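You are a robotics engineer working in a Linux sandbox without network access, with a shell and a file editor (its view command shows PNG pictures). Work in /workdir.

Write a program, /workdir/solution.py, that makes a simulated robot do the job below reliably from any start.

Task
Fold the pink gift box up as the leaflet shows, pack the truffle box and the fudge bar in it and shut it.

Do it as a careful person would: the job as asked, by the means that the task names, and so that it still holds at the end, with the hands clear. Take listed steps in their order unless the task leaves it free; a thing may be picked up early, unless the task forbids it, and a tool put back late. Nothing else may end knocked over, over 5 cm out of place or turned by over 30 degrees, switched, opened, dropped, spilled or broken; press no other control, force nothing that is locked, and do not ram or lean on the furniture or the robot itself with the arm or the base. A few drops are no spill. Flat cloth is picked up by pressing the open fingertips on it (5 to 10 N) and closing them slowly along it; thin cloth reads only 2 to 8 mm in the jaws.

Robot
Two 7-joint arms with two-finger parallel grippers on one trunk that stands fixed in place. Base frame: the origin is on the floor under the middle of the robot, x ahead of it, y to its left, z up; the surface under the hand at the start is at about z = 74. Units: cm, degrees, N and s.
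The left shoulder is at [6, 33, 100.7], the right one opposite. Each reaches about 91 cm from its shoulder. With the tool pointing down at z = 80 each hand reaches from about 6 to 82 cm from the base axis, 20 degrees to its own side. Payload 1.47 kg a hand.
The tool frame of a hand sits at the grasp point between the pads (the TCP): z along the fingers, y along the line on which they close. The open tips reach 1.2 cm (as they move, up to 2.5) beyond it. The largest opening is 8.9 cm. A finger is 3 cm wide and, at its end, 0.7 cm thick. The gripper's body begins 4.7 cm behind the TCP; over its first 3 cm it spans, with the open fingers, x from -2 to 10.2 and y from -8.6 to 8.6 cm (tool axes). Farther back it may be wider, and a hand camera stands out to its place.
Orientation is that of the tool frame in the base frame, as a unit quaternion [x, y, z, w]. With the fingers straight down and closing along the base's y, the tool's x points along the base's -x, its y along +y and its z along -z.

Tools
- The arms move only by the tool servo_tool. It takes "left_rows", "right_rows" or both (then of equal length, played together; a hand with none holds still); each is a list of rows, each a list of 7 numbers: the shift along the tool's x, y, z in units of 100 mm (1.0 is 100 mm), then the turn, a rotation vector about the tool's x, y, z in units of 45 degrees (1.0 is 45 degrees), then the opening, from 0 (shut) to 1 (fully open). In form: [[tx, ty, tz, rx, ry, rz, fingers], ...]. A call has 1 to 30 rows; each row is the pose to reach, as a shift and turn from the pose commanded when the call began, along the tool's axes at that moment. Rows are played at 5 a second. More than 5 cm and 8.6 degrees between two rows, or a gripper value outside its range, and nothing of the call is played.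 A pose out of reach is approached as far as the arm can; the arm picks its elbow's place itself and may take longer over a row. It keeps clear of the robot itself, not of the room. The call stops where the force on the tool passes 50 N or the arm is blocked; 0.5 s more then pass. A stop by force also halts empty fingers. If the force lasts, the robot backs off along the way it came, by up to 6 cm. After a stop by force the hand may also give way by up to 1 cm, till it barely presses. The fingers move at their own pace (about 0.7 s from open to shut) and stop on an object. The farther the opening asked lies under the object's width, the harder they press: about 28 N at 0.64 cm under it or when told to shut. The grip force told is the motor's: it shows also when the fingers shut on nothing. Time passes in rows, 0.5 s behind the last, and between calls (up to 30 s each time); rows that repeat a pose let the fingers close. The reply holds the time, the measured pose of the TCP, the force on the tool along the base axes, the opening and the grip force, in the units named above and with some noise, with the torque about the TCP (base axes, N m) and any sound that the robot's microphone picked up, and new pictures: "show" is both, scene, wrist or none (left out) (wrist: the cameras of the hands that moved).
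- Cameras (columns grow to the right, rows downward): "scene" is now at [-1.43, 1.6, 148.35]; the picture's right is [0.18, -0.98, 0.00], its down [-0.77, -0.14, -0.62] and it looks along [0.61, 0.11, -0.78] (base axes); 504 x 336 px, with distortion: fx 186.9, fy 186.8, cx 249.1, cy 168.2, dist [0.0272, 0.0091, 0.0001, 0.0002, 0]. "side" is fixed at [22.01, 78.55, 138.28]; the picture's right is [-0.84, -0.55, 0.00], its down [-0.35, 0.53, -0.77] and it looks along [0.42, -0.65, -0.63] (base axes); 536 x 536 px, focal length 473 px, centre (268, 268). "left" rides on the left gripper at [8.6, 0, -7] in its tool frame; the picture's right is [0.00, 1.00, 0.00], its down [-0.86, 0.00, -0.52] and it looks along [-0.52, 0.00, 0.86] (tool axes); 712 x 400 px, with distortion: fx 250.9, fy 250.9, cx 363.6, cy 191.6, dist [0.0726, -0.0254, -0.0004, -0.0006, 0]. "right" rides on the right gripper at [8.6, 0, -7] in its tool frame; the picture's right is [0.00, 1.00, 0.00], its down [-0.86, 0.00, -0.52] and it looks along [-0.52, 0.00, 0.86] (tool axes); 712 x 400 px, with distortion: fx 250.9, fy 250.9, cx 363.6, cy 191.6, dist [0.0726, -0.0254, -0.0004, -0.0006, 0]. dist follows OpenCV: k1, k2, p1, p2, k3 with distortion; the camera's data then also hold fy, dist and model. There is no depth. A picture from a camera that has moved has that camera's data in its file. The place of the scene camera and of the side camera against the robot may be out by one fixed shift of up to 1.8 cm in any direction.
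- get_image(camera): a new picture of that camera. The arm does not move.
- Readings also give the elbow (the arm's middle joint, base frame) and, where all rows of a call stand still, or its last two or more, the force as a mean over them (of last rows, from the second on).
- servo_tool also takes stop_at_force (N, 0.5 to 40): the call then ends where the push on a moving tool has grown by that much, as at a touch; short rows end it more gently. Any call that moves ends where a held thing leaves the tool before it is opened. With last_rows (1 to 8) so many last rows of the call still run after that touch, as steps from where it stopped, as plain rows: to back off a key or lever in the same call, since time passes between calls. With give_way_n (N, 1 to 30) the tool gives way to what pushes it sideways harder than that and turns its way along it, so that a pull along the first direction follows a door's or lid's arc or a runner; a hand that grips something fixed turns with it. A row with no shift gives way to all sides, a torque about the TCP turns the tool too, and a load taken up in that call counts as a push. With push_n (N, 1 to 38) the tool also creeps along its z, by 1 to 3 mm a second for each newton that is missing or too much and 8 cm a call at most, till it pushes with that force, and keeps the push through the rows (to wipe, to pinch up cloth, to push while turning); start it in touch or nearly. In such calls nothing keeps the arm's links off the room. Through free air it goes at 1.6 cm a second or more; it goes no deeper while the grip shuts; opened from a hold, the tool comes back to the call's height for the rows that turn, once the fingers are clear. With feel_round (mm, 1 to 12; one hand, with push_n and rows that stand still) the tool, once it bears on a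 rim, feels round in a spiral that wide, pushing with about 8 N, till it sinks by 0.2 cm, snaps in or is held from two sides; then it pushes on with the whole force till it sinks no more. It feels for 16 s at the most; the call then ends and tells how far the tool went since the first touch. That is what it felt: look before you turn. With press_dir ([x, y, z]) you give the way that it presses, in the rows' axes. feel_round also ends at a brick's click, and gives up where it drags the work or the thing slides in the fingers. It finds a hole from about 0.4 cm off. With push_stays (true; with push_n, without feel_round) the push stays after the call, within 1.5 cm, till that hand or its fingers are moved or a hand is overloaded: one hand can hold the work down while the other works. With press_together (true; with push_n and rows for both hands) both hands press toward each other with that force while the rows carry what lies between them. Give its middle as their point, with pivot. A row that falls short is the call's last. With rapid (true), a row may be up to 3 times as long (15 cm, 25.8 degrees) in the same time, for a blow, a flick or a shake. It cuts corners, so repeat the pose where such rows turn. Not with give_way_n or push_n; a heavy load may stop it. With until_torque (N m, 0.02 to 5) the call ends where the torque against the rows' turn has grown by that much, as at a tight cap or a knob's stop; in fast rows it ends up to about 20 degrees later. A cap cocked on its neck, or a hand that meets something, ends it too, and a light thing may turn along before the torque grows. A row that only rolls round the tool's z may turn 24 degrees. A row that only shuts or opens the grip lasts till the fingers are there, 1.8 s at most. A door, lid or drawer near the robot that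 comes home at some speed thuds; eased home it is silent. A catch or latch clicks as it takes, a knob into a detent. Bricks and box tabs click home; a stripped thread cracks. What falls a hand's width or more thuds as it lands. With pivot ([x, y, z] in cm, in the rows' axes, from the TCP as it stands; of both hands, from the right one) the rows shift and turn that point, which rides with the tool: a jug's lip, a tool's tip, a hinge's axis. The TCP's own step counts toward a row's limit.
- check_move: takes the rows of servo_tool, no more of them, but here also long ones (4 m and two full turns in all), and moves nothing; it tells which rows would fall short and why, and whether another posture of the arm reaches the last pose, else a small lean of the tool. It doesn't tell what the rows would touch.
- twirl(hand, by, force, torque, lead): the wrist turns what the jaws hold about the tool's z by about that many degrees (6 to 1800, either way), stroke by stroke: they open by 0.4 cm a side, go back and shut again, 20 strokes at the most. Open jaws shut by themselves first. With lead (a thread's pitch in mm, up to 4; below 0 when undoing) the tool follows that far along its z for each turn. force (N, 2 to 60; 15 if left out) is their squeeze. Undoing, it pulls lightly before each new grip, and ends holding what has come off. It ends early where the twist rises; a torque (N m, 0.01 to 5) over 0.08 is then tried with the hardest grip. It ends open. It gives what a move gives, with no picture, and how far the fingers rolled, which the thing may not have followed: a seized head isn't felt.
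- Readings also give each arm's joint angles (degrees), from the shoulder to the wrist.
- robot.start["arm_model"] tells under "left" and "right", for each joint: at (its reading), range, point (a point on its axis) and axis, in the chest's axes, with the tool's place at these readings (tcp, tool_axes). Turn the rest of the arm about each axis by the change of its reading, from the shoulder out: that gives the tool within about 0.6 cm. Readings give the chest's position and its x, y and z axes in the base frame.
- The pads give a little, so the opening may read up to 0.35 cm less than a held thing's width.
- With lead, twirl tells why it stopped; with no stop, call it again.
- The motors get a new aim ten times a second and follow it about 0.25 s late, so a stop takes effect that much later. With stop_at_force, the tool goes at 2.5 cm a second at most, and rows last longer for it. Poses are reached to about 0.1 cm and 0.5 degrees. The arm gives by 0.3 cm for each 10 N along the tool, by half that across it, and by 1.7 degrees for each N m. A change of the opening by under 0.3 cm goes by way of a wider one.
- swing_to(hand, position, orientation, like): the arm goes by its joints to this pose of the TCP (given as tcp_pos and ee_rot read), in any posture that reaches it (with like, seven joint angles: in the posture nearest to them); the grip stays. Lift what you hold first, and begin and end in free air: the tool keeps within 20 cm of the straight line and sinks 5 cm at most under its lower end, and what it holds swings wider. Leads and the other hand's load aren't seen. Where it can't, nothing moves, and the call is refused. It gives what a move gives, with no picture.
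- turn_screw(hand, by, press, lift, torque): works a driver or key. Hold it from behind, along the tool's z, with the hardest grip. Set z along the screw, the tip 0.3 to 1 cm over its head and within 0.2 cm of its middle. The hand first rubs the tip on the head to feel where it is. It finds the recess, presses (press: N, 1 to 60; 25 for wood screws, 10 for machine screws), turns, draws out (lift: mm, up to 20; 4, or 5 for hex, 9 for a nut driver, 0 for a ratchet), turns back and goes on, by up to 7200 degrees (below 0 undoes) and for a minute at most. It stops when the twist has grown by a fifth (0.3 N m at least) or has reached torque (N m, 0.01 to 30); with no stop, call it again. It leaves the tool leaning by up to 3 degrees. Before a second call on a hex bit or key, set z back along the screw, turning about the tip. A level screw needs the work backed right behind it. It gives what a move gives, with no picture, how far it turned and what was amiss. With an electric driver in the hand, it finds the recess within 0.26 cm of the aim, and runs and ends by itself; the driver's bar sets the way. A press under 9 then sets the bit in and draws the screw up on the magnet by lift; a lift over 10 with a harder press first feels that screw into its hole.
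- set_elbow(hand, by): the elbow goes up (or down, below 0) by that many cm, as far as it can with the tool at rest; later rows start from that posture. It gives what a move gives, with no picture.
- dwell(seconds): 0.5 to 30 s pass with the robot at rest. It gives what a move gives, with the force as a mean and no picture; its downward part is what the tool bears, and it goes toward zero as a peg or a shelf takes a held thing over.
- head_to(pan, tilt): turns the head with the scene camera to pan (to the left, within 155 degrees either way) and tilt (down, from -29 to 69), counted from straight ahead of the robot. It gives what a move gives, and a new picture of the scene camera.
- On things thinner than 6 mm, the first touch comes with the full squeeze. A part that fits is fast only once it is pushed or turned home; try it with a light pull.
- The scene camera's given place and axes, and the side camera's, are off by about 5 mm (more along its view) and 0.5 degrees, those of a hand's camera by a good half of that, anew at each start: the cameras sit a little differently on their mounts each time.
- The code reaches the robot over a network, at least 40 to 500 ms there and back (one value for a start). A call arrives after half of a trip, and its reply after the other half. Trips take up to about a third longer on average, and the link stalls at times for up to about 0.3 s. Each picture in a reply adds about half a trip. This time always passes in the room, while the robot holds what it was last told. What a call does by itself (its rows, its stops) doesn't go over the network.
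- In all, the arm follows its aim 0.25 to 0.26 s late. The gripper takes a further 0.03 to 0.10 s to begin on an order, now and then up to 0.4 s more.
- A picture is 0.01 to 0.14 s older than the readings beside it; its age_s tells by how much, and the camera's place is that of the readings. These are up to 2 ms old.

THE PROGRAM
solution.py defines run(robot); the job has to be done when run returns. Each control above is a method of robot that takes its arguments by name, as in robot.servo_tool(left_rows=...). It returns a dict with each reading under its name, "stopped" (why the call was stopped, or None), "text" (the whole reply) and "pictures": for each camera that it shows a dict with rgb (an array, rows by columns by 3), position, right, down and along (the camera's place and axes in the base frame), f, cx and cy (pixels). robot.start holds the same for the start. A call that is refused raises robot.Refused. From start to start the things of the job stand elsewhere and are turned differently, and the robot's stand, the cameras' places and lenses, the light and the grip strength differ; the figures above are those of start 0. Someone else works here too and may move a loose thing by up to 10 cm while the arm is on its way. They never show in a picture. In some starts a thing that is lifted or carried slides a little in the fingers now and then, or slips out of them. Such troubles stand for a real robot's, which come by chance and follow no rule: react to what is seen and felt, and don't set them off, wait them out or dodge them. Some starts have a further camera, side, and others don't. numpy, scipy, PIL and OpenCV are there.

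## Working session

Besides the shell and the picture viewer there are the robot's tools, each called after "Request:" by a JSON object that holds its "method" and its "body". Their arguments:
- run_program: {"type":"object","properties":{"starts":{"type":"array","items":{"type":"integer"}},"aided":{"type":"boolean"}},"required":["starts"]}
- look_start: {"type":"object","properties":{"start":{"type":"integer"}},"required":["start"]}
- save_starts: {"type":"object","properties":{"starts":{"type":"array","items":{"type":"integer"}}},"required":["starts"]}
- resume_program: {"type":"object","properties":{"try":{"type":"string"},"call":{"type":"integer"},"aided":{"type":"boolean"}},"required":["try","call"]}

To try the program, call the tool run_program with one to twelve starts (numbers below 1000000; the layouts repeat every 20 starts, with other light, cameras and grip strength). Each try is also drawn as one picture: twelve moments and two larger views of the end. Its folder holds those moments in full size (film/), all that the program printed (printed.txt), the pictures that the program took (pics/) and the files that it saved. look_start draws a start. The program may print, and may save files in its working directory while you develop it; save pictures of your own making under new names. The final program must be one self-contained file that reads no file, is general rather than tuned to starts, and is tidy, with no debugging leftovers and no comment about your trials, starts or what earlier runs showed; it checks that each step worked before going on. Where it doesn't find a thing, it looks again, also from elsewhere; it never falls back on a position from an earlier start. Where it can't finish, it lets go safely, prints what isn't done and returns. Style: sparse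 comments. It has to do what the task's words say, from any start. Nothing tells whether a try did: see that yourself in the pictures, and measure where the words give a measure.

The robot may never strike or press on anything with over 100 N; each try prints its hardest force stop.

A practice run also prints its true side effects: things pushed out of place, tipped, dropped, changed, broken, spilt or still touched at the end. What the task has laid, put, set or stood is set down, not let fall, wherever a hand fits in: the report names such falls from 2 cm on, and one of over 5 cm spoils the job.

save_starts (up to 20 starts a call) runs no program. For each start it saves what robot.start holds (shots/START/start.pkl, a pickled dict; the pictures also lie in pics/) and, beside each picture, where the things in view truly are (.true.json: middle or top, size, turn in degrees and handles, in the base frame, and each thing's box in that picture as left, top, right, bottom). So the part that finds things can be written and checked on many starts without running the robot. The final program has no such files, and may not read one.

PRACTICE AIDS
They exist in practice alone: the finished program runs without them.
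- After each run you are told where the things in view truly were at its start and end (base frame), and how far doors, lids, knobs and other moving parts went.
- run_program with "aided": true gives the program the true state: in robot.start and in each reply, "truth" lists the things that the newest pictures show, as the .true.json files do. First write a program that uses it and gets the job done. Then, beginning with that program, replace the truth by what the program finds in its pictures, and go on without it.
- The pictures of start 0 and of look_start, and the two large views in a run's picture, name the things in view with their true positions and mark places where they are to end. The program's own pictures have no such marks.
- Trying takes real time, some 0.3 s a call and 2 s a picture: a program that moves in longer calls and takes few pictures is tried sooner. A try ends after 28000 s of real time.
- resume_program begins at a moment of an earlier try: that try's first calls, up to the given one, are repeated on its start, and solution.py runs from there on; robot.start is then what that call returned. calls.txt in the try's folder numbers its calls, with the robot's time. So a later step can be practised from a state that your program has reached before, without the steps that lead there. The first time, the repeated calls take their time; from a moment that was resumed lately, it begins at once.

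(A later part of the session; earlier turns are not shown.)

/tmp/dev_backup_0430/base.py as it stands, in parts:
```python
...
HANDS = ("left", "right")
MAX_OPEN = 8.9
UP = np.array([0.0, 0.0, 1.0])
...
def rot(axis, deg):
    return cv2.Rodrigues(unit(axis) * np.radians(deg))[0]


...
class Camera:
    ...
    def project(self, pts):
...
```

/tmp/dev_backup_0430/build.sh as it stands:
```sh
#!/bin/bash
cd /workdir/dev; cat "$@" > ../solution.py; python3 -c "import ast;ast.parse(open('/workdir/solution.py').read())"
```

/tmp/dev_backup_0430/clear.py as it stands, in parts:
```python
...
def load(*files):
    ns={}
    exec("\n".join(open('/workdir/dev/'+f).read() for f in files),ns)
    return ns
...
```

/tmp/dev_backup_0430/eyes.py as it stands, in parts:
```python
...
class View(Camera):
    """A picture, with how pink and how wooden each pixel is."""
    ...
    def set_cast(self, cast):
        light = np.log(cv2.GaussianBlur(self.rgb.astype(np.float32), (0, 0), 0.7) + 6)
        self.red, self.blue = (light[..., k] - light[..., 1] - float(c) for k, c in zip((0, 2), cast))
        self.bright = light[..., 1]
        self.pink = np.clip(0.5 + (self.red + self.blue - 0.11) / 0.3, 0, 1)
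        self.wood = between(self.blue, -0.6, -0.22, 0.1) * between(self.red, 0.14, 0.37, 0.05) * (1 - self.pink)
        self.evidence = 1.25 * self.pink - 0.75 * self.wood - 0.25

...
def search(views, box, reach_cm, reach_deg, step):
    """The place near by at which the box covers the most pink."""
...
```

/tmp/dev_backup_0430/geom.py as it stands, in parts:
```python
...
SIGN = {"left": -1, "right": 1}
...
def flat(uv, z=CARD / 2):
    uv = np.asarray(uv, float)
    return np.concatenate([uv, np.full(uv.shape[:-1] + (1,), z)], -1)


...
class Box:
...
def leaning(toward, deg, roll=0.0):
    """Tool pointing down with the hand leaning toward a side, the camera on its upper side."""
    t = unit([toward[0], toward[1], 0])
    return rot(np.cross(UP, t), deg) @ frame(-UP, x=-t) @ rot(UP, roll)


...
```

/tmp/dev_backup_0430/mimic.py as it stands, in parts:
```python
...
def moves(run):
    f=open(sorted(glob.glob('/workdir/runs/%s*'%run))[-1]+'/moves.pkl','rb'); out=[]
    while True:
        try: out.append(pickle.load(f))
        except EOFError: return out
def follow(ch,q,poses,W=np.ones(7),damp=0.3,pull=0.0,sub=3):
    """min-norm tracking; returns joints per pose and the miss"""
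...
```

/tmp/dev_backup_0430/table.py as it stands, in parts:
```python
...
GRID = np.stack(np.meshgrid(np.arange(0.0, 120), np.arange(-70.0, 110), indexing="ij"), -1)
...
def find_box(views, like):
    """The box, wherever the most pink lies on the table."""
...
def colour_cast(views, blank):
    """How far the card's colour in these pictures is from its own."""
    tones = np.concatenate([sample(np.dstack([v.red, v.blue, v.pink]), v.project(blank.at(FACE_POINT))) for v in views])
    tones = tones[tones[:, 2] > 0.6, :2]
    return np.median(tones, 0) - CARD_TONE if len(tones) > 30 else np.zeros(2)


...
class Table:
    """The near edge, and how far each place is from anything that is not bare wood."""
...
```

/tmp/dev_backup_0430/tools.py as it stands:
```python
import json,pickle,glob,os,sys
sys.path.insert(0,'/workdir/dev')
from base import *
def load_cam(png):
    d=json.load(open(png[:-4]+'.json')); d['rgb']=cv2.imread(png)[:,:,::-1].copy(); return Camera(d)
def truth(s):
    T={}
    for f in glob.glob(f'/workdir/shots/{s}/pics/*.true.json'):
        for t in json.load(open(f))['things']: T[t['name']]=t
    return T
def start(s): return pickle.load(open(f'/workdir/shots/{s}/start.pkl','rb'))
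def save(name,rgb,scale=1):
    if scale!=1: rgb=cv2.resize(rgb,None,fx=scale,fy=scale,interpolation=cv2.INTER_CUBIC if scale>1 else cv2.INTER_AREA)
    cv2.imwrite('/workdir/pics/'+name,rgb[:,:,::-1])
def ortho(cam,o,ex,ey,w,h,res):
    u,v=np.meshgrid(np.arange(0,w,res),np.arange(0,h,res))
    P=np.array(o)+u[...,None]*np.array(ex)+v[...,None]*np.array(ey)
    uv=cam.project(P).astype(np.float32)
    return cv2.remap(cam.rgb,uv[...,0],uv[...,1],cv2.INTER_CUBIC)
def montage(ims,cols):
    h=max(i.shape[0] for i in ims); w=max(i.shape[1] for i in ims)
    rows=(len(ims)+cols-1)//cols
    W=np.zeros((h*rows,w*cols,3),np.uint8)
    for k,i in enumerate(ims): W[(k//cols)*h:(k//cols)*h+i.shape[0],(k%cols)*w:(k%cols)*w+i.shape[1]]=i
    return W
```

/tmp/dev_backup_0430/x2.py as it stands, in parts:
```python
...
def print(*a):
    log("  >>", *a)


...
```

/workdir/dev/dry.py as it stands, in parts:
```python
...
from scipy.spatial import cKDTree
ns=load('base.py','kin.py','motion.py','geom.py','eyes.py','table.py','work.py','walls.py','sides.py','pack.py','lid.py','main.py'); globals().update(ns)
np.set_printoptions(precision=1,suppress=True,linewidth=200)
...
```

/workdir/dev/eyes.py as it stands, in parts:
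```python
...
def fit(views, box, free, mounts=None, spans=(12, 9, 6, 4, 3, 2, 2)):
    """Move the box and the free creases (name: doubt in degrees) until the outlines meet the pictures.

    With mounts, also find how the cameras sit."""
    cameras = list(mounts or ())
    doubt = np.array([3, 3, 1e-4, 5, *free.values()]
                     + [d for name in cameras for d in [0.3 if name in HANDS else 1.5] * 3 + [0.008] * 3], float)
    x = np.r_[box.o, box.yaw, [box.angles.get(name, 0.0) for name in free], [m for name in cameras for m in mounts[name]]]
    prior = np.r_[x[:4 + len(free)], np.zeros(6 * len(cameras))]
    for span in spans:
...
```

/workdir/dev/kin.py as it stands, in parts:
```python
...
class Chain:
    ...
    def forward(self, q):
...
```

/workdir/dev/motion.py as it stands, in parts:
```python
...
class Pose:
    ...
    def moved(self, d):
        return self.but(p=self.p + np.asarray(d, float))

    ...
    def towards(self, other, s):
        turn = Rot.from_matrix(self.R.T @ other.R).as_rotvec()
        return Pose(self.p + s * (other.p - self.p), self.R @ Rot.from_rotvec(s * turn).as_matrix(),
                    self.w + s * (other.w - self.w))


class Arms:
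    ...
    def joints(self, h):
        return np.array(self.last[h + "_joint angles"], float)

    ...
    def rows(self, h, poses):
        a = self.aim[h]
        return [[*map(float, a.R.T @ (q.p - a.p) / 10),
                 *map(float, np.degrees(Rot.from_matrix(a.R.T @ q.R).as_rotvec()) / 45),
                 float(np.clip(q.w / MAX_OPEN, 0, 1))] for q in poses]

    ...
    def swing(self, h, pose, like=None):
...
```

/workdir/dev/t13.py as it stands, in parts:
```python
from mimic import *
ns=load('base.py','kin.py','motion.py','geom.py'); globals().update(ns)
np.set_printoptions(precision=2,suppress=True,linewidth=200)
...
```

```bash
cd /workdir/dev; sed -n 10,26p tools.py; cat > t16.py <<'E'
from tools import *
from clear import load
ns=load('base.py','kin.py','motion.py','geom.py','eyes.py','table.py'); globals().update(ns)
ims=[]
for n in range(20):
    st=start(n); T=truth(n); c=Camera(st['pictures']['scene'])
    G=np.stack(np.meshgrid(np.arange(120,0,-0.6),np.arange(125,-75,-0.6),indexing='ij'),-1)
    uv=c.project(flat(G,74.0)).astype(np.float32)
    im=cv2.remap(c.rgb,uv[...,0],uv[...,1],cv2.INTER_LINEAR).copy()
    for y in (60,80,100): cv2.line(im,(int((125-y)/0.6),190),(int((125-y)/0.6),200),(255,255,0),1); cv2.line(im,(int((125-y)/0.6),100),(int((125-y)/0.6),104),(255,255,0),1)
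    cv2.putText(im,str(n),(2,14),0,0.5,(255,255,0),1)
    ims.append(im)
    print(n,[k for k in T if not k.startswith('pink')] if n==0 else '',[np.round(T[k]['centre'][:2]).tolist() for k in T if 'leaf' in k or 'slab' in k])
save('a',montage(ims,4))
E
python3 t16.py; ls /workdir/pics
```

```text
    return T
def start(s): return pickle.load(open(f'/workdir/shots/{s}/start.pkl','rb'))
def save(name,rgb,scale=1):
    if scale!=1: rgb=cv2.resize(rgb,None,fx=scale,fy=scale,interpolation=cv2.INTER_CUBIC if scale>1 else cv2.INTER_AREA)
    cv2.imwrite('/workdir/pics/'+name,rgb[:,:,::-1])
def ortho(cam,o,ex,ey,w,h,res):
    u,v=np.meshgrid(np.arange(0,w,res),np.arange(0,h,res))
    P=np.array(o)+u[...,None]*np.array(ex)+v[...,None]*np.array(ey)
    uv=cam.project(P).astype(np.float32)
    return cv2.remap(cam.rgb,uv[...,0],uv[...,1],cv2.INTER_CUBIC)
def montage(ims,cols):
    h=max(i.shape[0] for i in ims); w=max(i.shape[1] for i in ims)
    rows=(len(ims)+cols-1)//cols
    W=np.zeros((h*rows,w*cols,3),np.uint8)
    for k,i in enumerate(ims): W[(k//cols)*h:(k//cols)*h+i.shape[0],(k%cols)*w:(k%cols)*w+i.shape[1]]=i
    return W
0 ['truffle box', 'fudge bar', 'marble slab'] [[62.0, -11.0]]
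1  []
2  [[45.0, -25.0]]
3  []
4  []
5  [[49.0, -18.0]]
6  []
7  [[58.0, -15.0]]
8  [[48.0, -17.0]]
9  [[55.0, -9.0]]
10  [[56.0, -20.0]]
11  []
12  [[36.0, -28.0]]
13  [[46.0, -14.0]]
14  [[48.0, -18.0]]
15  [[60.0, -36.0]]
16  []
17  [[52.0, -12.0]]
18  [[53.0, -27.0]]
19  [[52.0, -23.0]]
a.png
all_scene.png
all_side.png
b.png
blank0.png
fing.png
hand.png
leaf.png
ortho_all.pngTraceback (most recent call last):
  File "/workdir/dev/t16.py", line 14, in <module>
    save('a',montage(ims,4))
    ~~~~^^^^^^^^^^^^^^^^^^^^
  File "/workdir/dev/tools.py", line 14, in save
    cv2.imwrite('/workdir/pics/'+name,rgb[:,:,::-1])
    ~~~~~~~~~~~^^^^^^^^^^^^^^^^^^^^^^^^^^^^^^^^^^^^^
cv2.error: OpenCV(4.12.0) /io/opencv/modules/imgcodecs/src/loadsave.cpp:1051: error: (-2:Unspecified error) could not find a writer for the specified extension in function 'imwrite_'
```

```bash
cd /workdir/dev; sed -i "s/save('a',/save('a.png',/" t16.py; python3 t16.py >/dev/null
```

```text
(no output)
```

View /workdir/pics/a.png

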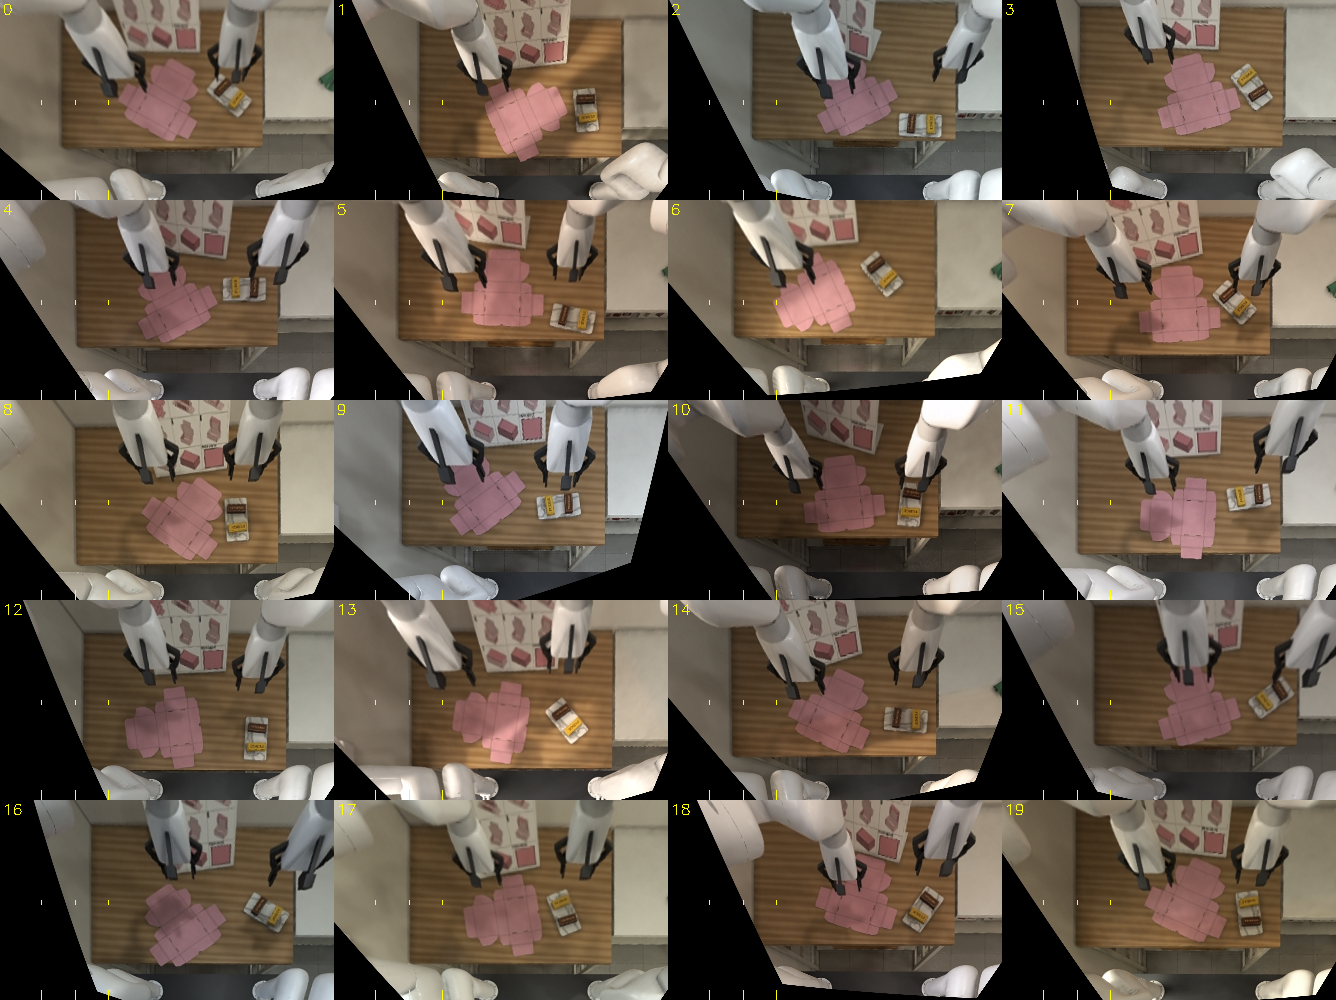

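```bash
cd /workdir/dev; cat > t17.py <<'E'
from mimic import *
ns=load('base.py','kin.py','motion.py','geom.py','eyes.py','table.py'); globals().update(ns)
np.set_printoptions(precision=1,suppress=True,linewidth=200)
st=start(9); ch=Chain(st,'left')
for n,name,k,r in moves('049_start9'):
    q=np.radians(r['left_joint angles']); p,R,_,P=ch.forward(q)
    if (k.get('left_rows') or k.get('hand')=='left') and P[3:,1].max()>68: print(n,name[:2],'y',P[3:,1],'w',(p-24.7*R[:,2]),'p',p,str(r['stopped'])[:40])
for n in range(20):
    st=start(n); V=[View(k,p,np.zeros(6)) for k,p in st['pictures'].items() if k!='side']
    blank=find_box(V,Box(0,0,74,0))
    for v in V: v.set_cast(colour_cast([v],blank))
    t=Table(V,blank,None); rows=t.free.any(1); last=GRID[0,-1,1]-t.free[rows][:,::-1].argmax(1)
    print(n,t.edge,np.percentile(last,[50,75,90,100]),end=' | ')
E
python3 t17.py
```

```text
7 se y [44.1 67.7 67.7 69.4] w [ 43.2  74.3 110.9] p [57.5 62.  95. ] None
140 se y [48.6 68.8 68.8 62.1] w [ 52.2  70.9 109.9] p [52.  48.5 99.4] None
166 se y [61.  78.3 78.3 71.1] w [ 38.6  79.1 110. ] p [38.6 58.9 95.8] None
167 sw y [61.1 78.4 78.4 71.2] w [ 38.7  79.1 110. ] p [38.6 59.  95.8] stopped (left hand): the arm was blocked
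168 se y [61.2 78.5 78.5 71.3] w [ 39.1  79.3 110.1] p [39. 59. 96.] None
173 se y [61.  78.  78.  70.9] w [ 38.8  78.8 110.2] p [38.9 58.7 95.9] stopped in row 2 (left hand): the arm wa
174 se y [61.  78.  78.  70.9] w [ 38.8  78.8 110.2] p [38.9 58.7 95.9] None
175 se y [60.8 77.9 77.9 70.7] w [ 37.9  78.6 110.9] p [37.8 58.5 96.6] stopped in row 2 (left hand): the arm wa
176 sw y [60.7 77.1 77.1 69.6] w [ 39.7  77.7 109.6] p [38.5 57.1 95.9] stopped (left hand): the arm was blocked
177 se y [60.6 78.  78.  71. ] w [ 38.5  79.  110. ] p [38.5 58.7 96. ] None
205 se y [60.4 77.6 77.6 70.8] w [ 38.6  78.7 110. ] p [38.7 58.5 95.8] None
206 sw y [60.3 77.4 77.4 70.4] w [ 39.8  78.5 109.3] p [39.4 58.  95.5] stopped (left hand): the arm was blocked
207 se y [60.1 77.7 77.7 70.9] w [ 38.8  78.9 109.9] p [38.8 58.6 95.9] None
213 se y [60.6 76.6 76.6 70. ] w [ 41.7  77.7 109.4] p [41.7 58.1 94.4] stopped in row 3 (left hand): the arm wa
214 se y [60.6 76.5 76.5 70. ] w [ 41.5  77.7 109.5] p [41.6 58.1 94.4] None
215 se y [60.6 78.1 78.1 71.5] w [ 41.6  79.3 110.7] p [41.7 59.6 95.7] stopped in row 3 (left hand): the force 
216 sw y [59.6 76.3 76.3 69.3] w [ 45.2  77.2 107.9] p [42.5 57.1 93.9] stopped (left hand): the arm was blocked
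217 se y [58.1 77.1 77.1 71. ] w [ 38.4  79.  110.2] p [38.5 58.7 96. ] None
0 32.0 [88. 89. 89. 89.] | 1 27.0 [73. 73. 73. 73.] | 2 37.0 [74. 74. 74. 74.] | 3 33.0 [78. 78. 78. 78.] | 4 33.0 [79. 79. 79. 80.] | 5 37.0 [86. 86. 86. 86.] | 6 38.0 [85. 85. 85. 85.] | 7 28.0 [86. 86. 86. 86.] | 8 23.0 [79. 80. 80. 80.] | 9 34.0 [84. 84. 84. 84.] | 10 39.0 [83. 83. 83. 83.] | 11 29.0 [79. 79. 79. 79.] | 12 19.0 [75. 75. 75. 75.] | 13 20.0 [78. 78. 78. 78.] | 14 27.0 [86. 86. 87. 87.] | 15 34.0 [69. 69. 69. 69.] | 16 23.0 [70. 70. 70. 70.] | 17 23.0 [79. 79. 79. 79.] | 18 34.0 [71.5 73.  73.  73. ] | 19 33.0 [81. 81. 81. 81.] | 
```

```bash
cd /workdir/dev; sed -n '/^def support/,$p' eyes.py; cat pack.py
```

```text
def support(views, box, name="base"):
    """How many points of the outline of a panel and of those it carries are seen in place, and how many should be."""
    R, t = placed(box)
    edges = [find_edges(view, R, t, 2.5, MOVES[name]) for view in views]
    return sum((sure * (np.abs(found) < 1.8)).sum() for *_, found, sure in edges), sum(len(e[0]) for e in edges)


def search(views, box, reach_cm, reach_deg, step):
    """The place near by at which the box covers the most pink."""
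    R, t = placed(box)
    points = np.einsum("nij,nj->ni", R[FACE_PANEL], FACE_POINT) + t[FACE_PANEL] - box.o
    shifts = np.arange(-reach_cm, reach_cm + 0.1, step)
    places = box.o + flat(list(product(shifts, shifts)), 0)
    turns = np.arange(-reach_deg, reach_deg + 0.1, 3 * step)
    score = np.array([sum(sample(v.evidence, v.project(places[:, None] + points @ rot(UP, turn).T)).mean(1) for v in views) for turn in turns])
    i, j = np.unravel_index(score.argmax(), score.shape)
    return Box(*places[j], box.yaw + turns[i], box.angles)


class Judge:
    """Scores guesses about the box by the pink and the wood that they cover, and by the outlines found."""

    def __init__(self, views, box):
        self.views, self.grids = views, []
        for view in views:
            uv = np.stack(np.meshgrid(*[np.arange(3.0, n, 6) for n in view.rgb.shape[1::-1]]), -1).reshape(-1, 2)
            rays = view.rays(uv)
            near = np.linalg.norm(np.cross(rays, box.at([0, 6, 3]) - view.pos), axis=1) / np.linalg.norm(rays, axis=1) < 29
            self.grids.append((view.pos, rays[near], *(sample(image, uv[near]) for image in (view.evidence, view.pink, view.wood))))

    def covered(self, box):
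        R, t = placed(box)
        hits = [np.isfinite(first_hit(R, t, origin, rays)[0]) for origin, rays, *_ in self.grids]
        return np.sum([[values[hit].sum() for values in grid[2:]] for hit, grid in zip(hits, self.grids)], 0)

    def score(self, box, name="base"):
        seen, expected = support(self.views, box, name)
        return self.covered(box)[0] + 1.5 * seen - 0.5 * expected

    def trusts(self, box):
        _, pink, wood = self.covered(box)
        seen, expected = support(self.views, box)
        return wood < 0.04 * pink and seen > max(40, 0.25 * expected)

    def scan(self, box, guesses):
        """The best of these guesses about some creases, with a slight liking for the angles expected."""
        def worth(guess):
            return self.score(box.folded(**guess), next(iter(guess))) - 0.05 * sum(abs(a - box[name]) for name, a in guess.items())

        return box.folded(**max([{name: box[name] for name in guesses[0]}, *guesses], key=worth))


SWEETS = {"truffle box": (15, 48, 0.2), "fudge bar": (66, 105, 0.27)}
SWEET_LEAN, SLAB = 28, 1.2


def wrapper(job, view, name):
    """How much each pixel has the hue of this sweet's wrapper, which glare and shade leave as it is."""
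    low, high, least = SWEETS[name]
    hue = np.degrees(np.arctan2(-view.blue, view.red))
    hands = view.cover(hand_shapes(job.arms.pose(view.name)))
    return np.float32(between(hue, low, high, 6) * between(np.hypot(view.red, view.blue), least, 9, 0.1) * ~hands)


def square(reach_cm, step):
    line = np.arange(-round(reach_cm / step), round(reach_cm / step) + 1) * step
    return flat(np.stack(np.meshgrid(line, line, indexing="ij"), -1), 0)


def stamp(yaw, step):
    out = (np.abs(square(7.5, step) @ rot(UP, yaw))[..., :2] - SWEET[:2] / 2).max(-1)
    inside, ring = between(out, -9, 0, step), between(out, 0, 1.2, step)
    return np.float32(inside / inside.sum() - ring / ring.sum())


def find_sweet(job, hand, name, near, reach_cm):
    """The middle of its underside and its turn, sought at the height of near; None where it is not seen."""
    view, yaw = job.view(hand), 0.0
    evidence = wrapper(job, view, name)
    for reach_cm, step, turns in ((reach_cm, 0.5, np.arange(0, 180, 7.5)), (1.5, 0.1, np.arange(-9, 9.1, 1.5))):
        cells = near + square(reach_cm + 7.5, step) + SWEET[2] * UP
        image = np.float32(sample(evidence, view.project(cells)) * job.table.holds(cells))
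        scores = np.array([cv2.matchTemplate(image, stamp(yaw + turn, step), cv2.TM_CCORR) for turn in turns])
        best = np.unravel_index(scores.argmax(), scores.shape)
        if step < 0.5:
            best = [np.average(index, weights=np.exp((scores - scores.max()) / 0.01)) for index in np.indices(scores.shape)]
        near, yaw = near + flat(np.array(best[1:]) * step - reach_cm, 0), yaw + np.interp(best[0], range(len(turns)), turns)
    return (near, yaw) if scores.max() > 0.3 else None


def look_for(job, name):
    z = job.table.z
    looks = [("right", Pose([52, -34, z + 27], leaning([0, -1], 38), MAX_OPEN)),
             ("right", job.box.pose(Pose([12, -7, 22], leaning([0.6, -1], 28), MAX_OPEN))),
             ("right", Pose([44, -20, z + 28], leaning([-1, -0.5], 30), MAX_OPEN)), ("left", job.lookout("left"))]
    for hand, pose in looks:
        job.arms.travel(hand, pose)
        found = find_sweet(job, hand, name, pose.p * [1, 1, 0] + (z + SLAB / 2) * UP, 45)
        if found:
            return found
    raise Stop(f"the {name} is not to be seen")


def on_sweet(foot, toward, w=SWEET[1]):
    """Fingers astride a sweet whose underside has its middle at foot, leaning along it."""
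    toward = unit([*toward[:2], 0])
    return finger_at(foot + 0.7 * toward + 0.25 * UP, leaning(toward, SWEET_LEAN), SWEET[1], x=-PAD_HALF).but(w=w)


def turn_round(shoulder, a, b):
    """From one pose to another of the same lean, turning the way the wrist allows."""
    def heading(q):
        outward = np.degrees(np.arctan2(*(q.p - shoulder)[1::-1]))
        return outward + wrapped(np.degrees(np.arctan2(q.R[1, 0], q.R[0, 0])) - outward)

    return [a.but(p=a.p + s * (b.p - a.p), R=rot(UP, s * (heading(b) - heading(a))) @ a.R) for s in np.linspace(0, 1, 7)]


def way_in(job, hand, foot, toward, u):
    """From a sweet's place over the side wall to its place in the box."""
    box, outside = job.box, job.box.local(foot)[0] > 25
    goal = box.pose(on_sweet(np.array([u, 0.3, CARD]), [0, -1], 0))
    lifted = on_sweet(np.array([*foot[:2], box.o[2] + (4 if outside else 8.8)]), toward, 0)
    way = [goal.moved(box.R @ d) for d in ((22 - u, -4, 3.7), (18 - u, -4, 8.5), (0, -2, 8.5))[0 if outside else 2:]]
    return turn_round(job.arms.chain[hand].shoulder, lifted, way[0]) + way + [goal]


def choose_grip(job, foot, yaw, u):
    """The hand for this sweet, and the way it leans."""
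    best, near_lid = (np.inf,), np.linalg.norm(foot - job.box.at([0, HALF_V, 0])) < 25
    for hand, turn in product(HANDS, (0, 180)):
        toward = rot(UP, yaw + turn)[:, 0]
        poses = [on_sweet(foot, toward), on_sweet(foot + 10 * UP, toward), way_in(job, hand, foot, toward, u)[-2]]
        cost = sum(10 * miss + odd + 5 * max(0, 0.75 - q[3]) for q, miss, odd in map(job.arms.chain[hand].posture, poses))
        best = min(best, (cost + 1.5 * (hand == "left") + 9 * near_lid * (toward @ job.box.R[:, 1]), hand, toward), key=lambda c: c[0])
    return best[1:]


def touch_down(job, hand, pose):
    """Down to the pose or to what is in the way; returns the pose just short of that."""
    job.arms.go({hand: pose}, cm=0.25, stop_at_force=3, carrying=True)
    return pose.but(p=[*pose.p[:2], job.arms.pose(hand).p[2] + 0.1])


def pick_up(job, name, foot, yaw, u):
    """Returns the hand, its pose and its way into the box."""
    arms, (hand, toward) = job.arms, choose_grip(job, foot, yaw, u)
    if hand == "left":
        arms.travel("right", Pose([42, -40, job.table.z + 27], leaning([0, -1], 38), MAX_OPEN))
    above = on_sweet(foot + 12 * UP, toward, 6.6)
    if arms.awkward(hand, above) or angle_between(arms.aim[hand].R, above.R) > 100:
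        arms.swing(hand, above if hand == "right" and job.box.local(foot)[0] > 25 else above.but(p=arms.aim[hand].p))
    across = [above.but(p=job.box.at([a, -6, 22])) for a in (-20, 24) if hand == "left"]
    arms.prepare(hand, [*across, above, on_sweet(foot, toward), *way_in(job, hand, foot, toward, u)])
    arms.must({hand: across + [above]})
    for height in (12, 6, 6, 6):
        arms.must({hand: [on_sweet(foot + height * UP, toward, 6.6)] * 2})
        found = find_sweet(job, hand, name, foot, 13)
        if not found:
            raise Stop(f"the {name} is gone")
        shift, foot, axis = np.linalg.norm(found[0] - foot), found[0], rot(UP, found[1])[:, 0]
        toward = axis * np.sign(axis @ toward)
        if shift < 1.0 and height < 12:
            break
    foot[2] = job.table.z
    arms.must({hand: [on_sweet(foot + height * UP, toward, 6.6) for height in (3.5, 3.2)]})
    q = touch_down(job, hand, on_sweet(foot - 0.2 * UP, toward, 6.6)).moved(0.25 * UP)
    foot[2] += q.p[2] - on_sweet(foot, toward).p[2]
    if foot[2] > job.table.z + SLAB + 0.9:
        raise Stop(f"a finger came down on something by the {name}")
    arms.must({hand: [q] + [q.but(w=0)] * 4})
    if abs(arms.width(hand) - SWEET[1]) > 0.5:
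        raise Stop(f"the {name} was not caught")
    return hand, q.but(w=0), way_in(job, hand, foot, toward, u)


def let_go(job, hand, pose):
    q = touch_down(job, hand, pose.moved(-0.5 * UP)).but(w=5.3)
    job.arms.must({hand: [q, q, q.moved(8 * UP)] + [q.but(w=7).moved(12 * UP)] * 2}, cm=2.5)


def put_in(job, name, hand, taken, way, u):
    arms, box, (*way, goal) = job.arms, job.box, way
    try:
        arms.must({hand: way + way[-1:]}, cm=3, carrying=True)
        if abs(arms.width(hand) - SWEET[1]) > 0.5:
            raise Stop(f"the {name} slipped out")
        held = box.at([u, 0.3 - 2, CARD + 8.5])
        found = find_sweet(job, hand, name, held, 3)
        slid = (found[0] - held) @ box.R[:, 1] if found else 0.0
        goal = goal.moved(np.clip(-slid, -1.2, 2.5) * box.R[:, 1])
        if not arms.go({hand: [goal.moved(8 * UP), goal.moved(1.2 * UP)]}, cm=1.0, stop_at_force=6, carrying=True):
            raise Stop(f"the {name} did not go in")
    except Stop:
        if arms.width(hand) > 2:
            arms.go({hand: way[::-1] + [taken.moved(UP)]}, cm=3)
            let_go(job, hand, taken)
        raise
    let_go(job, hand, goal)


def lies_inside(box, foot, yaw):
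    corners = box.local(foot + np.array(list(product((-0.5, 0.5), (-0.5, 0.5), (0,)))) * SWEET @ rot(UP, yaw).T)
    return np.abs(corners[:, 0]).max() < 9.2 and -6.0 < corners[:, 1].min() and corners[:, 1].max() < 6.9


def pack(job, name):
    job.see()
    found, hand = look_for(job, name), "right"
    if not lies_inside(job.box, *found):
        other = next(iter(job.packed.values()), 3.1)
        u = np.clip(other - 6.2 * np.sign(other), -5.5, 5.5)
        hand, taken, way = pick_up(job, name, *found, u)
        put_in(job, name, hand, taken, way, u)
        job.see(cameras=[hand])
        found = find_sweet(job, hand, name, job.box.at([0, 0, CARD]), 12)
    if found and lies_inside(job.box, *found):
        job.packed[name] = job.box.local(found[0])[0]
    job.park_both()
```

```bash
cd /workdir/dev; sed -n '/^class View/,/^def first_hit/p' eyes.py | head -70; grep -n "def sweep" -A3 *.py | head; sed -n '/^def fit/,/^def support/p' eyes.py
```

```text
class View(Camera):
    """A picture, with how pink and how wooden each pixel is."""

    def __init__(self, name, picture, mount=np.zeros(6), cast=(0.0, 0.0)):
        super().__init__(picture)
        self.name, self.told = name, (self.pos, self.R)
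        self.set_mount(mount)
        self.set_cast(cast)

    def set_cast(self, cast):
        light = np.log(cv2.GaussianBlur(self.rgb.astype(np.float32), (0, 0), 0.7) + 6)
        self.red, self.blue = (light[..., k] - light[..., 1] - float(c) for k, c in zip((0, 2), cast))
        self.bright = light[..., 1]
        self.pink = np.clip(0.5 + (self.red + self.blue - 0.11) / 0.3, 0, 1)
        self.wood = between(self.blue, -0.6, -0.22, 0.1) * between(self.red, 0.14, 0.37, 0.05) * (1 - self.pink)
        self.evidence = 1.25 * self.pink - 0.75 * self.wood - 0.25

    def set_mount(self, mount):
        pos, R = self.told
        self.pos, self.R = pos + R @ mount[:3], R @ cv2.Rodrigues(mount[3:])[0]

    def cover(self, shapes):
        """The pixels in which these convex shapes lie."""
        mask = np.zeros(self.pink.shape, np.uint8)
        for uv in map(self.project, shapes):
            if uv.min() > -1e4:
                cv2.fillConvexPoly(mask, cv2.convexHull(np.int32(uv)), 1)
        return mask > 0

    def overlook(self, shapes):
        """Take nothing for wood where these shapes may be in front."""
        mask = self.cover(shapes)
        self.wood[mask], self.evidence[mask] = 0, np.maximum(self.evidence[mask], 0)

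    def inside(self, uv, margin=3):
        return ((uv > margin) & (uv < np.array(self.rgb.shape[1::-1]) - 1 - margin)).all(-1)


def find_edges(view, R, t, span, panels=None):
    """Where the card should end in the picture, and how far from there it does (pixels along the normal)."""
    keep = np.ones(len(EDGE_PANEL), bool) if panels is None else panels[EDGE_PANEL]
    panel = EDGE_PANEL[keep]
    points = np.einsum("nij,nj->ni", R[panel], EDGE_POINT[keep]) + t[panel]
    ways = np.einsum("nij,nj->ni", R[panel], EDGE_WAY[keep])
    far = np.linalg.norm(points - view.pos, axis=1)
    rays = (points - view.pos) / far[:, None]
    across = np.cross(rays, ways)
    length = np.linalg.norm(across, axis=1)
    across /= length[:, None] + 1e-9
    uv, pixel = view.project(points), 1 / view.K[0, 0]
    (depth_a, pink_a), (depth_b, pink_b) = [first_hit(R, t, view.pos, rays + s * 0.6 * pixel * across) for s in (-1, 1)]
    use = (pink_a != pink_b) & (np.minimum(depth_a, depth_b) > far - 1.0) & (length > 0.3) & view.inside(uv, 5)
    across *= np.where(pink_a, 1, -1)[:, None]
    panel, points, far, across, uv = panel[use], points[use], far[use], across[use], uv[use]
    step = view.project(points + (far * pixel)[:, None] * across) - uv
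    offsets = np.arange(-span - 1.5, span + 1.6, 0.5)
    profile = sample(view.pink, uv[:, None] + offsets[:, None] * step[:, None], np.nan)
    drop = np.nan_to_num(profile[:, :-4] - profile[:, 4:])
    offsets = offsets[2:-2]
    best = 1 + (drop * np.exp(-0.5 * (offsets / span) ** 2))[:, 1:-1].argmax(1)
    left, peak, right = (drop[np.arange(len(best)), best + k] for k in (-1, 0, 1))
    found = offsets[best] + 0.5 * np.clip((right - left) / np.maximum(2 * (2 * peak - left - right), 1e-3), -1, 1)
    return panel, points, across / (far * pixel)[:, None], found, np.clip((peak - 0.2) / 0.4, 0, 1)


def fit(views, box, free, mounts=None, spans=(12, 9, 6, 4, 3, 2, 2)):
    """Move the box and the free creases (name: doubt in degrees) until the outlines meet the pictures.

    With mounts, also find how the cameras sit."""
    cameras = list(mounts or ())
clear.py:63:def sweep(ns,tag,box,poses,hand=None,other=None):
clear.py-64-    dense=[a.towards(c,s) for a,c in zip(poses,poses[1:]) for s in np.linspace(0,1,6)]
clear.py-65-    print(tag,[ (lambda m:'%.1f %s'%(m[1],'/'.join(m[0])))(min((min(clearance(ns,box,q).items(),key=lambda k:k[1]) for q in dense[6*i:6*i+6]),key=lambda k:k[1])) for i in range(len(poses)-1)])
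clear.py-66-    if other: print('   between %.1f'%min(between(q,other) for q in dense))
--
eyes.py:9:def sweep(name):
eyes.py-10-    return [{name: angle} for angle in steps(*SWEEP[name.split()[-1]], 5)]
eyes.py-11-
eyes.py-12-
def fit(views, box, free, mounts=None, spans=(12, 9, 6, 4, 3, 2, 2)):
    """Move the box and the free creases (name: doubt in degrees) until the outlines meet the pictures.

    With mounts, also find how the cameras sit."""
    cameras = list(mounts or ())
    doubt = np.array([3, 3, 1e-4, 5, *free.values()]
                     + [d for name in cameras for d in [0.3 if name in HANDS else 1.5] * 3 + [0.008] * 3], float)
    x = np.r_[box.o, box.yaw, [box.angles.get(name, 0.0) for name in free], [m for name in cameras for m in mounts[name]]]
    prior = np.r_[x[:4 + len(free)], np.zeros(6 * len(cameras))]
    for span in spans:
        R, t = placed(box)
        H, g = np.diag(doubt ** -2), (prior - x) / doubt ** 2
        for view in views:
            panel, points, normal, found, sure = find_edges(view, R, t, span)
            J = np.zeros((len(found), len(x)))
            J[:, :3], J[:, 3] = normal, np.radians(np.cross(points - box.o, normal)[:, 2])
            for k, name in enumerate(free):
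                crease = box.crease(name)
                J[:, 4 + k] = MOVES[name][panel] * np.radians(np.cross(points - box.at(crease.o), normal) @ box.R @ crease.axis)
            if view.name in cameras:
                k = 4 + len(free) + 6 * cameras.index(view.name)
                J[:, k:k + 3], J[:, k + 3:k + 6] = -normal @ view.R, -np.cross(points - view.pos, normal) @ view.R
            weight = sure / (1 + (found / (0.35 * span)) ** 2) / 2
            H, g = H + (J.T * weight) @ J, g + (J.T * weight) @ found
        x = x + np.linalg.solve(H, g)
        box = Box(*x[:4], {**box.angles, **dict(zip(free, x[4:]))})
        for k, name in enumerate(cameras):
            mounts[name] = x[4 + len(free) + 6 * k:][:6]
        for view in views:
            if view.name in cameras:
                view.set_mount(mounts[view.name])
    return box


def support(views, box, name="base"):
```

```bash
cd /workdir/dev; cat > t18.py <<'E'
from mimic import *
np.set_printoptions(precision=0,suppress=True,linewidth=200)
st=start(3); ch=Chain(st,'left')
for run,calls in (('049_start3',(336,337,355,359,360,361,363)),('048_start7',(300,))):
  for n,name,k,r in moves(run):
    if n in calls:
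        q=np.radians(r['left_joint angles']); p,R,_,P=ch.forward(q)
        print(n,'elbow',P[3],'P4',P[4],'P6',P[6],'w',p-24.7*R[:,2],'p',p,'z',np.round(R[:,2],2).tolist(), 'd %.1f'%np.linalg.norm(P[4]-ch.shoulder))
print(ch.points,ch.shoulder)
E
python3 t18.py; grep -l "robot's body" ../runs/*/log.txt; grep -h "robot's body" ../runs/0[0-4]*/log.txt | cut -c1-200 | head
```

```text
336 elbow [ -2.  16. 124.] P4 [ 26.  24. 104.] P6 [35. 19. 98.] w [ 28.  17. 105.] p [46. 22. 88.] z [0.72, 0.19, -0.67] d 21.7
337 elbow [  2.  37. 130.] P4 [ 33.  37. 114.] P6 [ 42.  36. 106.] w [ 41.  38. 115.] p [44. 34. 91.] z [0.13, -0.14, -0.98] d 31.0
355 elbow [-10.  16. 119.] P4 [ 23.  17. 107.] P6 [ 35.  20. 104.] w [ 29.  18. 112.] p [44. 22. 93.] z [0.63, 0.15, -0.76] d 24.2
359 elbow [ -1.  18. 126.] P4 [ 27.  18. 104.] P6 [ 38.  21. 101.] w [ 32.  20. 108.] p [47. 23. 89.] z [0.62, 0.12, -0.77] d 25.9
360 elbow [  1.  17. 125.] P4 [24. 16. 99.] P6 [35. 19. 98.] w [ 28.  17. 104.] p [46. 22. 88.] z [0.72, 0.19, -0.66] d 24.5
361 elbow [ -0.  17. 125.] P4 [23. 16. 99.] P6 [35. 19. 98.] w [ 28.  17. 105.] p [46. 22. 88.] z [0.72, 0.19, -0.67] d 24.5
363 elbow [ -0.  17. 125.] P4 [23. 16. 99.] P6 [35. 19. 98.] w [ 28.  17. 105.] p [46. 22. 88.] z [0.72, 0.19, -0.67] d 24.5
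300 elbow [ -2.  16. 124.] P4 [ 25.  24. 103.] P6 [35. 19. 98.] w [ 28.  17. 105.] p [46. 22. 88.] z [0.72, 0.19, -0.67] d 21.3
[[  6.  33. 101.]
 [  6.  33. 101.]
 [ 15.  47. 125.]
 [ 19.  44. 125.]
 [ 49.  26. 123.]
 [ 49.  26. 123.]
 [ 55.  21. 114.]] [  6.  33. 101.]
../runs/015_start7/log.txt
../runs/029_start7/log.txt
../runs/049_start3/log.txt
   ! {'left': 0.8} left joints allow a turn about the tool's z of: [0.0, -160.0] / stops so far: 1 / stopped in row 1 (left hand): the arm was blocked (arm near the robot's body); the commanded pose i
   ! {'left': 0.6} left joints allow a turn about the tool's z of: [0.0, -160.0] / stops so far: 2 / stopped in row 1 (left hand): the arm was blocked (arm near the robot's body); the commanded pose i
   ! {'left': 1.9} left joints allow a turn about the tool's z of: [0.0, -160.0] / stops so far: 3 / stopped in row 1 (left hand): the arm was blocked (arm near the robot's body); the commanded pose i
   ! {'left': 0.6} left joints allow a turn about the tool's z of: [0.0, -160.0] / stops so far: 4 / stopped in row 1 (left hand): the arm was blocked (arm near the robot's body); the commanded pose i
   ! {'left': 3.0} left joints allow a turn about the tool's z of: [0.0, -160.0] / stops so far: 5 / stopped in row 1 (left hand): the arm was blocked (arm near the robot's body); the commanded pose i
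   ! {'left': 0.6} left joints allow a turn about the tool's z of: [0.0, -160.0] / stops so far: 6 / stopped in row 1 (left hand): the arm was blocked (arm near the robot's body); the commanded pose i
   ! {'left': 4.1} left joints allow a turn about the tool's z of: [0.0, -160.0] / stops so far: 7 / stopped in row 1 (left hand): the arm was blocked (arm near the robot's body); the commanded pose i
   ! {'left': 0.6} left joints allow a turn about the tool's z of: [0.0, -160.0] / stops so far: 8 / stopped in row 1 (left hand): the arm was blocked (arm near the robot's body); the commanded pose i
   ! {'left': 5.1} left joints allow a turn about the tool's z of: [0.0, -160.0] / stops so far: 9 / stopped in row 1 (left hand): the arm was blocked (arm near the robot's body); the commanded pose i
   ! {'left': 0.6} left joints allow a turn about the tool's z of: [0.0, -160.0] / stops so far: 10 / stopped in row 1 (left hand): the arm was blocked (arm near the robot's body); the commanded pose 
```

```bash
cd /workdir/dev; cat > x4.py <<'E'


import pickle
def run(robot):
    arms, rng, out = Arms(robot), np.random.default_rng(1), []
    for h in HANDS:
        s = -SIGN[h]
        arms.swing(h, Pose([50, 42 * s, 98], leaning([0, s], 30), MAX_OPEN))
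    for h in HANDS:
        s = -SIGN[h]
        for k in range(130):
            a = rng.uniform(-70, 70)
            R = leaning(rot(UP, a) @ [-1, 0, 0], rng.uniform(20, 70), s * rng.uniform(-40, 110) * -1)
            mid = Pose([rng.uniform(48, 60), s * rng.uniform(0, 35), rng.uniform(80, 95)], R, MAX_OPEN)
            end = mid.moved([-32, -s * rng.uniform(-5, 15), 0])
            poses = [arms.aim[h].towards(mid, t) for t in np.linspace(0, 1, 9)[1:]] + [mid.towards(end, t) for t in np.linspace(0, 1, 23)[1:]]
            try:
                r = robot.check_move(**{h + "_rows": arms.rows(h, poses)})
                out.append((h, arms.joints(h), [(q.p, q.R) for q in poses], r["text"]))
            except robot.Refused as e:
                print("refused", e)
    pickle.dump((out, {a: robot.start[a] for a in ("arm_model", "chest position", "chest axes")}), open("probe.pkl", "wb"))
    print(out[0][3][:600])
E
./build.sh base.py kin.py motion.py geom.py x4.py
```

```text
(no output)
```

Request:
{"method": "run_program", "body": {"starts": [7], "aided": true}}

```text
start 7: the program ran to its end; ended at 33 s after 264 calls; force stops 0; side effects: none; picture: runs/050_start7/film.png
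truly, at the start (base frame, cm): pink gift box middle [48.2, 17.1, 74.1], turned -87.0 degrees; truffle box middle [61.8, -11.3, 76.1], turned 131.0 degrees; pink gift box inside top [48.6, 17.2, 74.3], turned -87.0 degrees; fudge bar middle [54.0, -19.0, 76.1], turned 138.0 degrees; pink gift box left front ear middle [37.7, 30.0, 74.1], turned to -0.0 degrees (shut 90.0, open 0.0); pink gift box left outer wall middle [47.4, 31.1, 74.1], turned to 0.0 degrees (shut 90.0, open 0.0); pink gift box right inner wall middle [49.5, -3.7, 74.1], turned to 0.0 degrees (shut 90.0, open 0.0); pink gift box left wall top middle [47.2, 34.6, 74.1], turned to 0.0 degrees (shut 90.0, open 0.0); marble slab middle [57.9, -15.2, 74.6], turned 135.0 degrees; pink gift box front wall middle [38.4, 16.6, 74.1], turned to 0.0 degrees (shut 90.0, open 0.0); pink gift box left inner wall middle [47.0, 38.0, 74.1], turned to 0.0 degrees (shut 90.0, open 0.0); pink gift box right wall top middle [49.3, -0.3, 74.1], turned to 0.0 degrees (shut 90.0, open 0.0); pink gift box left back ear middle [57.1, 31.2, 74.1], turned to 0.0 degrees (shut 90.0, open 0.0); pink gift box right front ear middle [39.4, 3.1, 74.1], turned to -0.0 degrees (shut 90.0, open 0.0); pink gift box right outer wall middle [49.0, 3.2, 74.1], turned to 0.0 degrees (shut 90.0, open 0.0); pink gift box back wall middle [58.0, 17.7, 74.1], turned to -0.0 degrees (shut 90.0, open 0.0)
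truly, at the end (base frame, cm): pink gift box middle [48.2, 17.1, 74.1], turned -87.0 degrees; truffle box middle [61.8, -11.3, 76.1], turned 131.0 degrees; pink gift box inside top [48.6, 17.2, 74.3], turned -87.0 degrees; fudge bar middle [54.0, -19.0, 76.1], turned 138.0 degrees; pink gift box left inner wall middle [47.0, 38.0, 74.1], turned to 0.0 degrees (shut 90.0, open 0.0); pink gift box left wall top middle [47.2, 34.6, 74.1], turned to 0.0 degrees (shut 90.0, open 0.0); pink gift box left outer wall middle [47.4, 31.1, 74.1], turned to 0.0 degrees (shut 90.0, open 0.0); pink gift box left back ear middle [57.1, 31.2, 74.1], turned to 0.0 degrees (shut 90.0, open 0.0); pink gift box left front ear middle [37.7, 30.0, 74.1], turned to -0.0 degrees (shut 90.0, open 0.0); pink gift box left lid wing middle [67.1, 30.4, 74.1], turned to 0.0 degrees (shut 90.0, open 0.0); pink gift box back wall middle [58.0, 17.7, 74.1], turned to -0.0 degrees (shut 90.0, open 0.0); marble slab middle [57.9, -15.2, 74.6], turned 135.0 degrees; pink gift box front wall middle [38.4, 16.6, 74.1], turned to 0.0 degrees (shut 90.0, open 0.0); pink gift box lid middle [67.6, 18.3, 74.1], turned to 0.0 degrees (shut 90.0, open 0.0); pink gift box tuck flap middle [76.9, 18.9, 74.1], turned to -0.0 degrees (shut 90.0, open 0.0)
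truly, parts that move: pink gift box left front ear turns from 90 (shut) to 0 (open) degrees: -0 at the start, -0 to -0 on the way, -0 at the end; pink gift box left outer wall turns from 90 (shut) to 0 (open) degrees: 0 at the start, 0 to 0 on the way, 0 at the end; pink gift box right inner wall turns from 90 (shut) to 0 (open) degrees: 0 at the start, 0 to 0 on the way, 0 at the end; pink gift box left wall top turns from 90 (shut) to 0 (open) degrees: 0 at the start, 0 to 0 on the way, 0 at the end; pink gift box front wall turns from 90 (shut) to 0 (open) degrees: 0 at the start, 0 to 0 on the way, 0 at the end; pink gift box left inner wall turns from 90 (shut) to 0 (open) degrees: 0 at the start, 0 to 0 on the way, 0 at the end; pink gift box right wall top turns from 90 (shut) to 0 (open) degrees: 0 at the start, 0 to 0 on the way, 0 at the end; pink gift box left back ear turns from 90 (shut) to 0 (open) degrees: 0 at the start, 0 to 0 on the way, 0 at the end
every row is in reach
```

```bash
cd /workdir/dev; cat > t19.py <<'E'
from mimic import *
import re
np.set_printoptions(precision=0,suppress=True,linewidth=200)
out,st=pickle.load(open('/workdir/runs/050_start7/probe.pkl','rb'))
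CH={h:Chain(st,h) for h in HANDS}
k=0; data=[]
for h,q0,P,text in out:
    if 'reach' not in text or 'every' in text: first=None; why=''
    else:
        m=re.search(r'row (\d+): ([^;]*);',text); first=int(m.group(1)); why=m.group(2)
        if k<3: print(text[:400]); k+=1
    Q,M=follow(CH[h],np.radians(q0),[Pose(p,R,0) for p,R in P])
    data.append((h,Q,M,first,why))
pickle.dump(data,open('/tmp/probe_q.pkl','wb'))
from collections import Counter
print(Counter((d[0],d[4]) for d in data))
E
python3 t19.py
```

```text
left hand would fall short: row 29, 30 (row 29: the arm would meet the robot's body; short by 1.7 cm and 0.0 degrees; no clear posture reaches the last pose from here; it does with the tool turned by [5.0, 14.0, -3.0] degrees about the base axes)
left hand would fall short: row 18, 20, 21, 22, 23, 24, 25, 26, 27, 28, 29, 30 (row 18: the arm would meet the robot's body; short by 1.4 cm and 0.0 degrees; no clear posture reaches the last pose from here; it does with the tool turned by [19.0, 6.0, 22.0] degrees about the base axes)
left hand would fall short: row 8, 9, 10, 11 (row 8: joint 7 at its end (1 is at the shoulder); short by 2.6 cm and 11.0 degrees; another posture of the arm reaches the last pose)
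Counter({('left', ''): 79, ('right', ''): 73, ('right', "the arm would meet the robot's body"): 45, ('left', "the arm would meet the robot's body"): 37, ('left', 'joint 1 at its end (1 is at the shoulder)'): 5, ('right', 'joint 7 at its end (1 is at the shoulder)'): 5, ('right', 'joint 2, 4 at its end (1 is at the shoulder)'): 4, ('left', 'joint 7 at its end (1 is at the shoulder)'): 2, ('left', 'the arm would meet the other arm'): 2, ('left', 'joint 2, 4 at its end (1 is at the shoulder)'): 2, ('right', 'the arm would meet the other arm'): 2, ('left', 'joint 5 at its end (1 is at the shoulder)'): 1, ('left', 'joint 4, 7 at its end (1 is at the shoulder)'): 1, ('left', 'joint 1, 5 at its end (1 is at the shoulder)'): 1, ('right', 'joint 1 at its end (1 is at the shoulder)'): 1})
```

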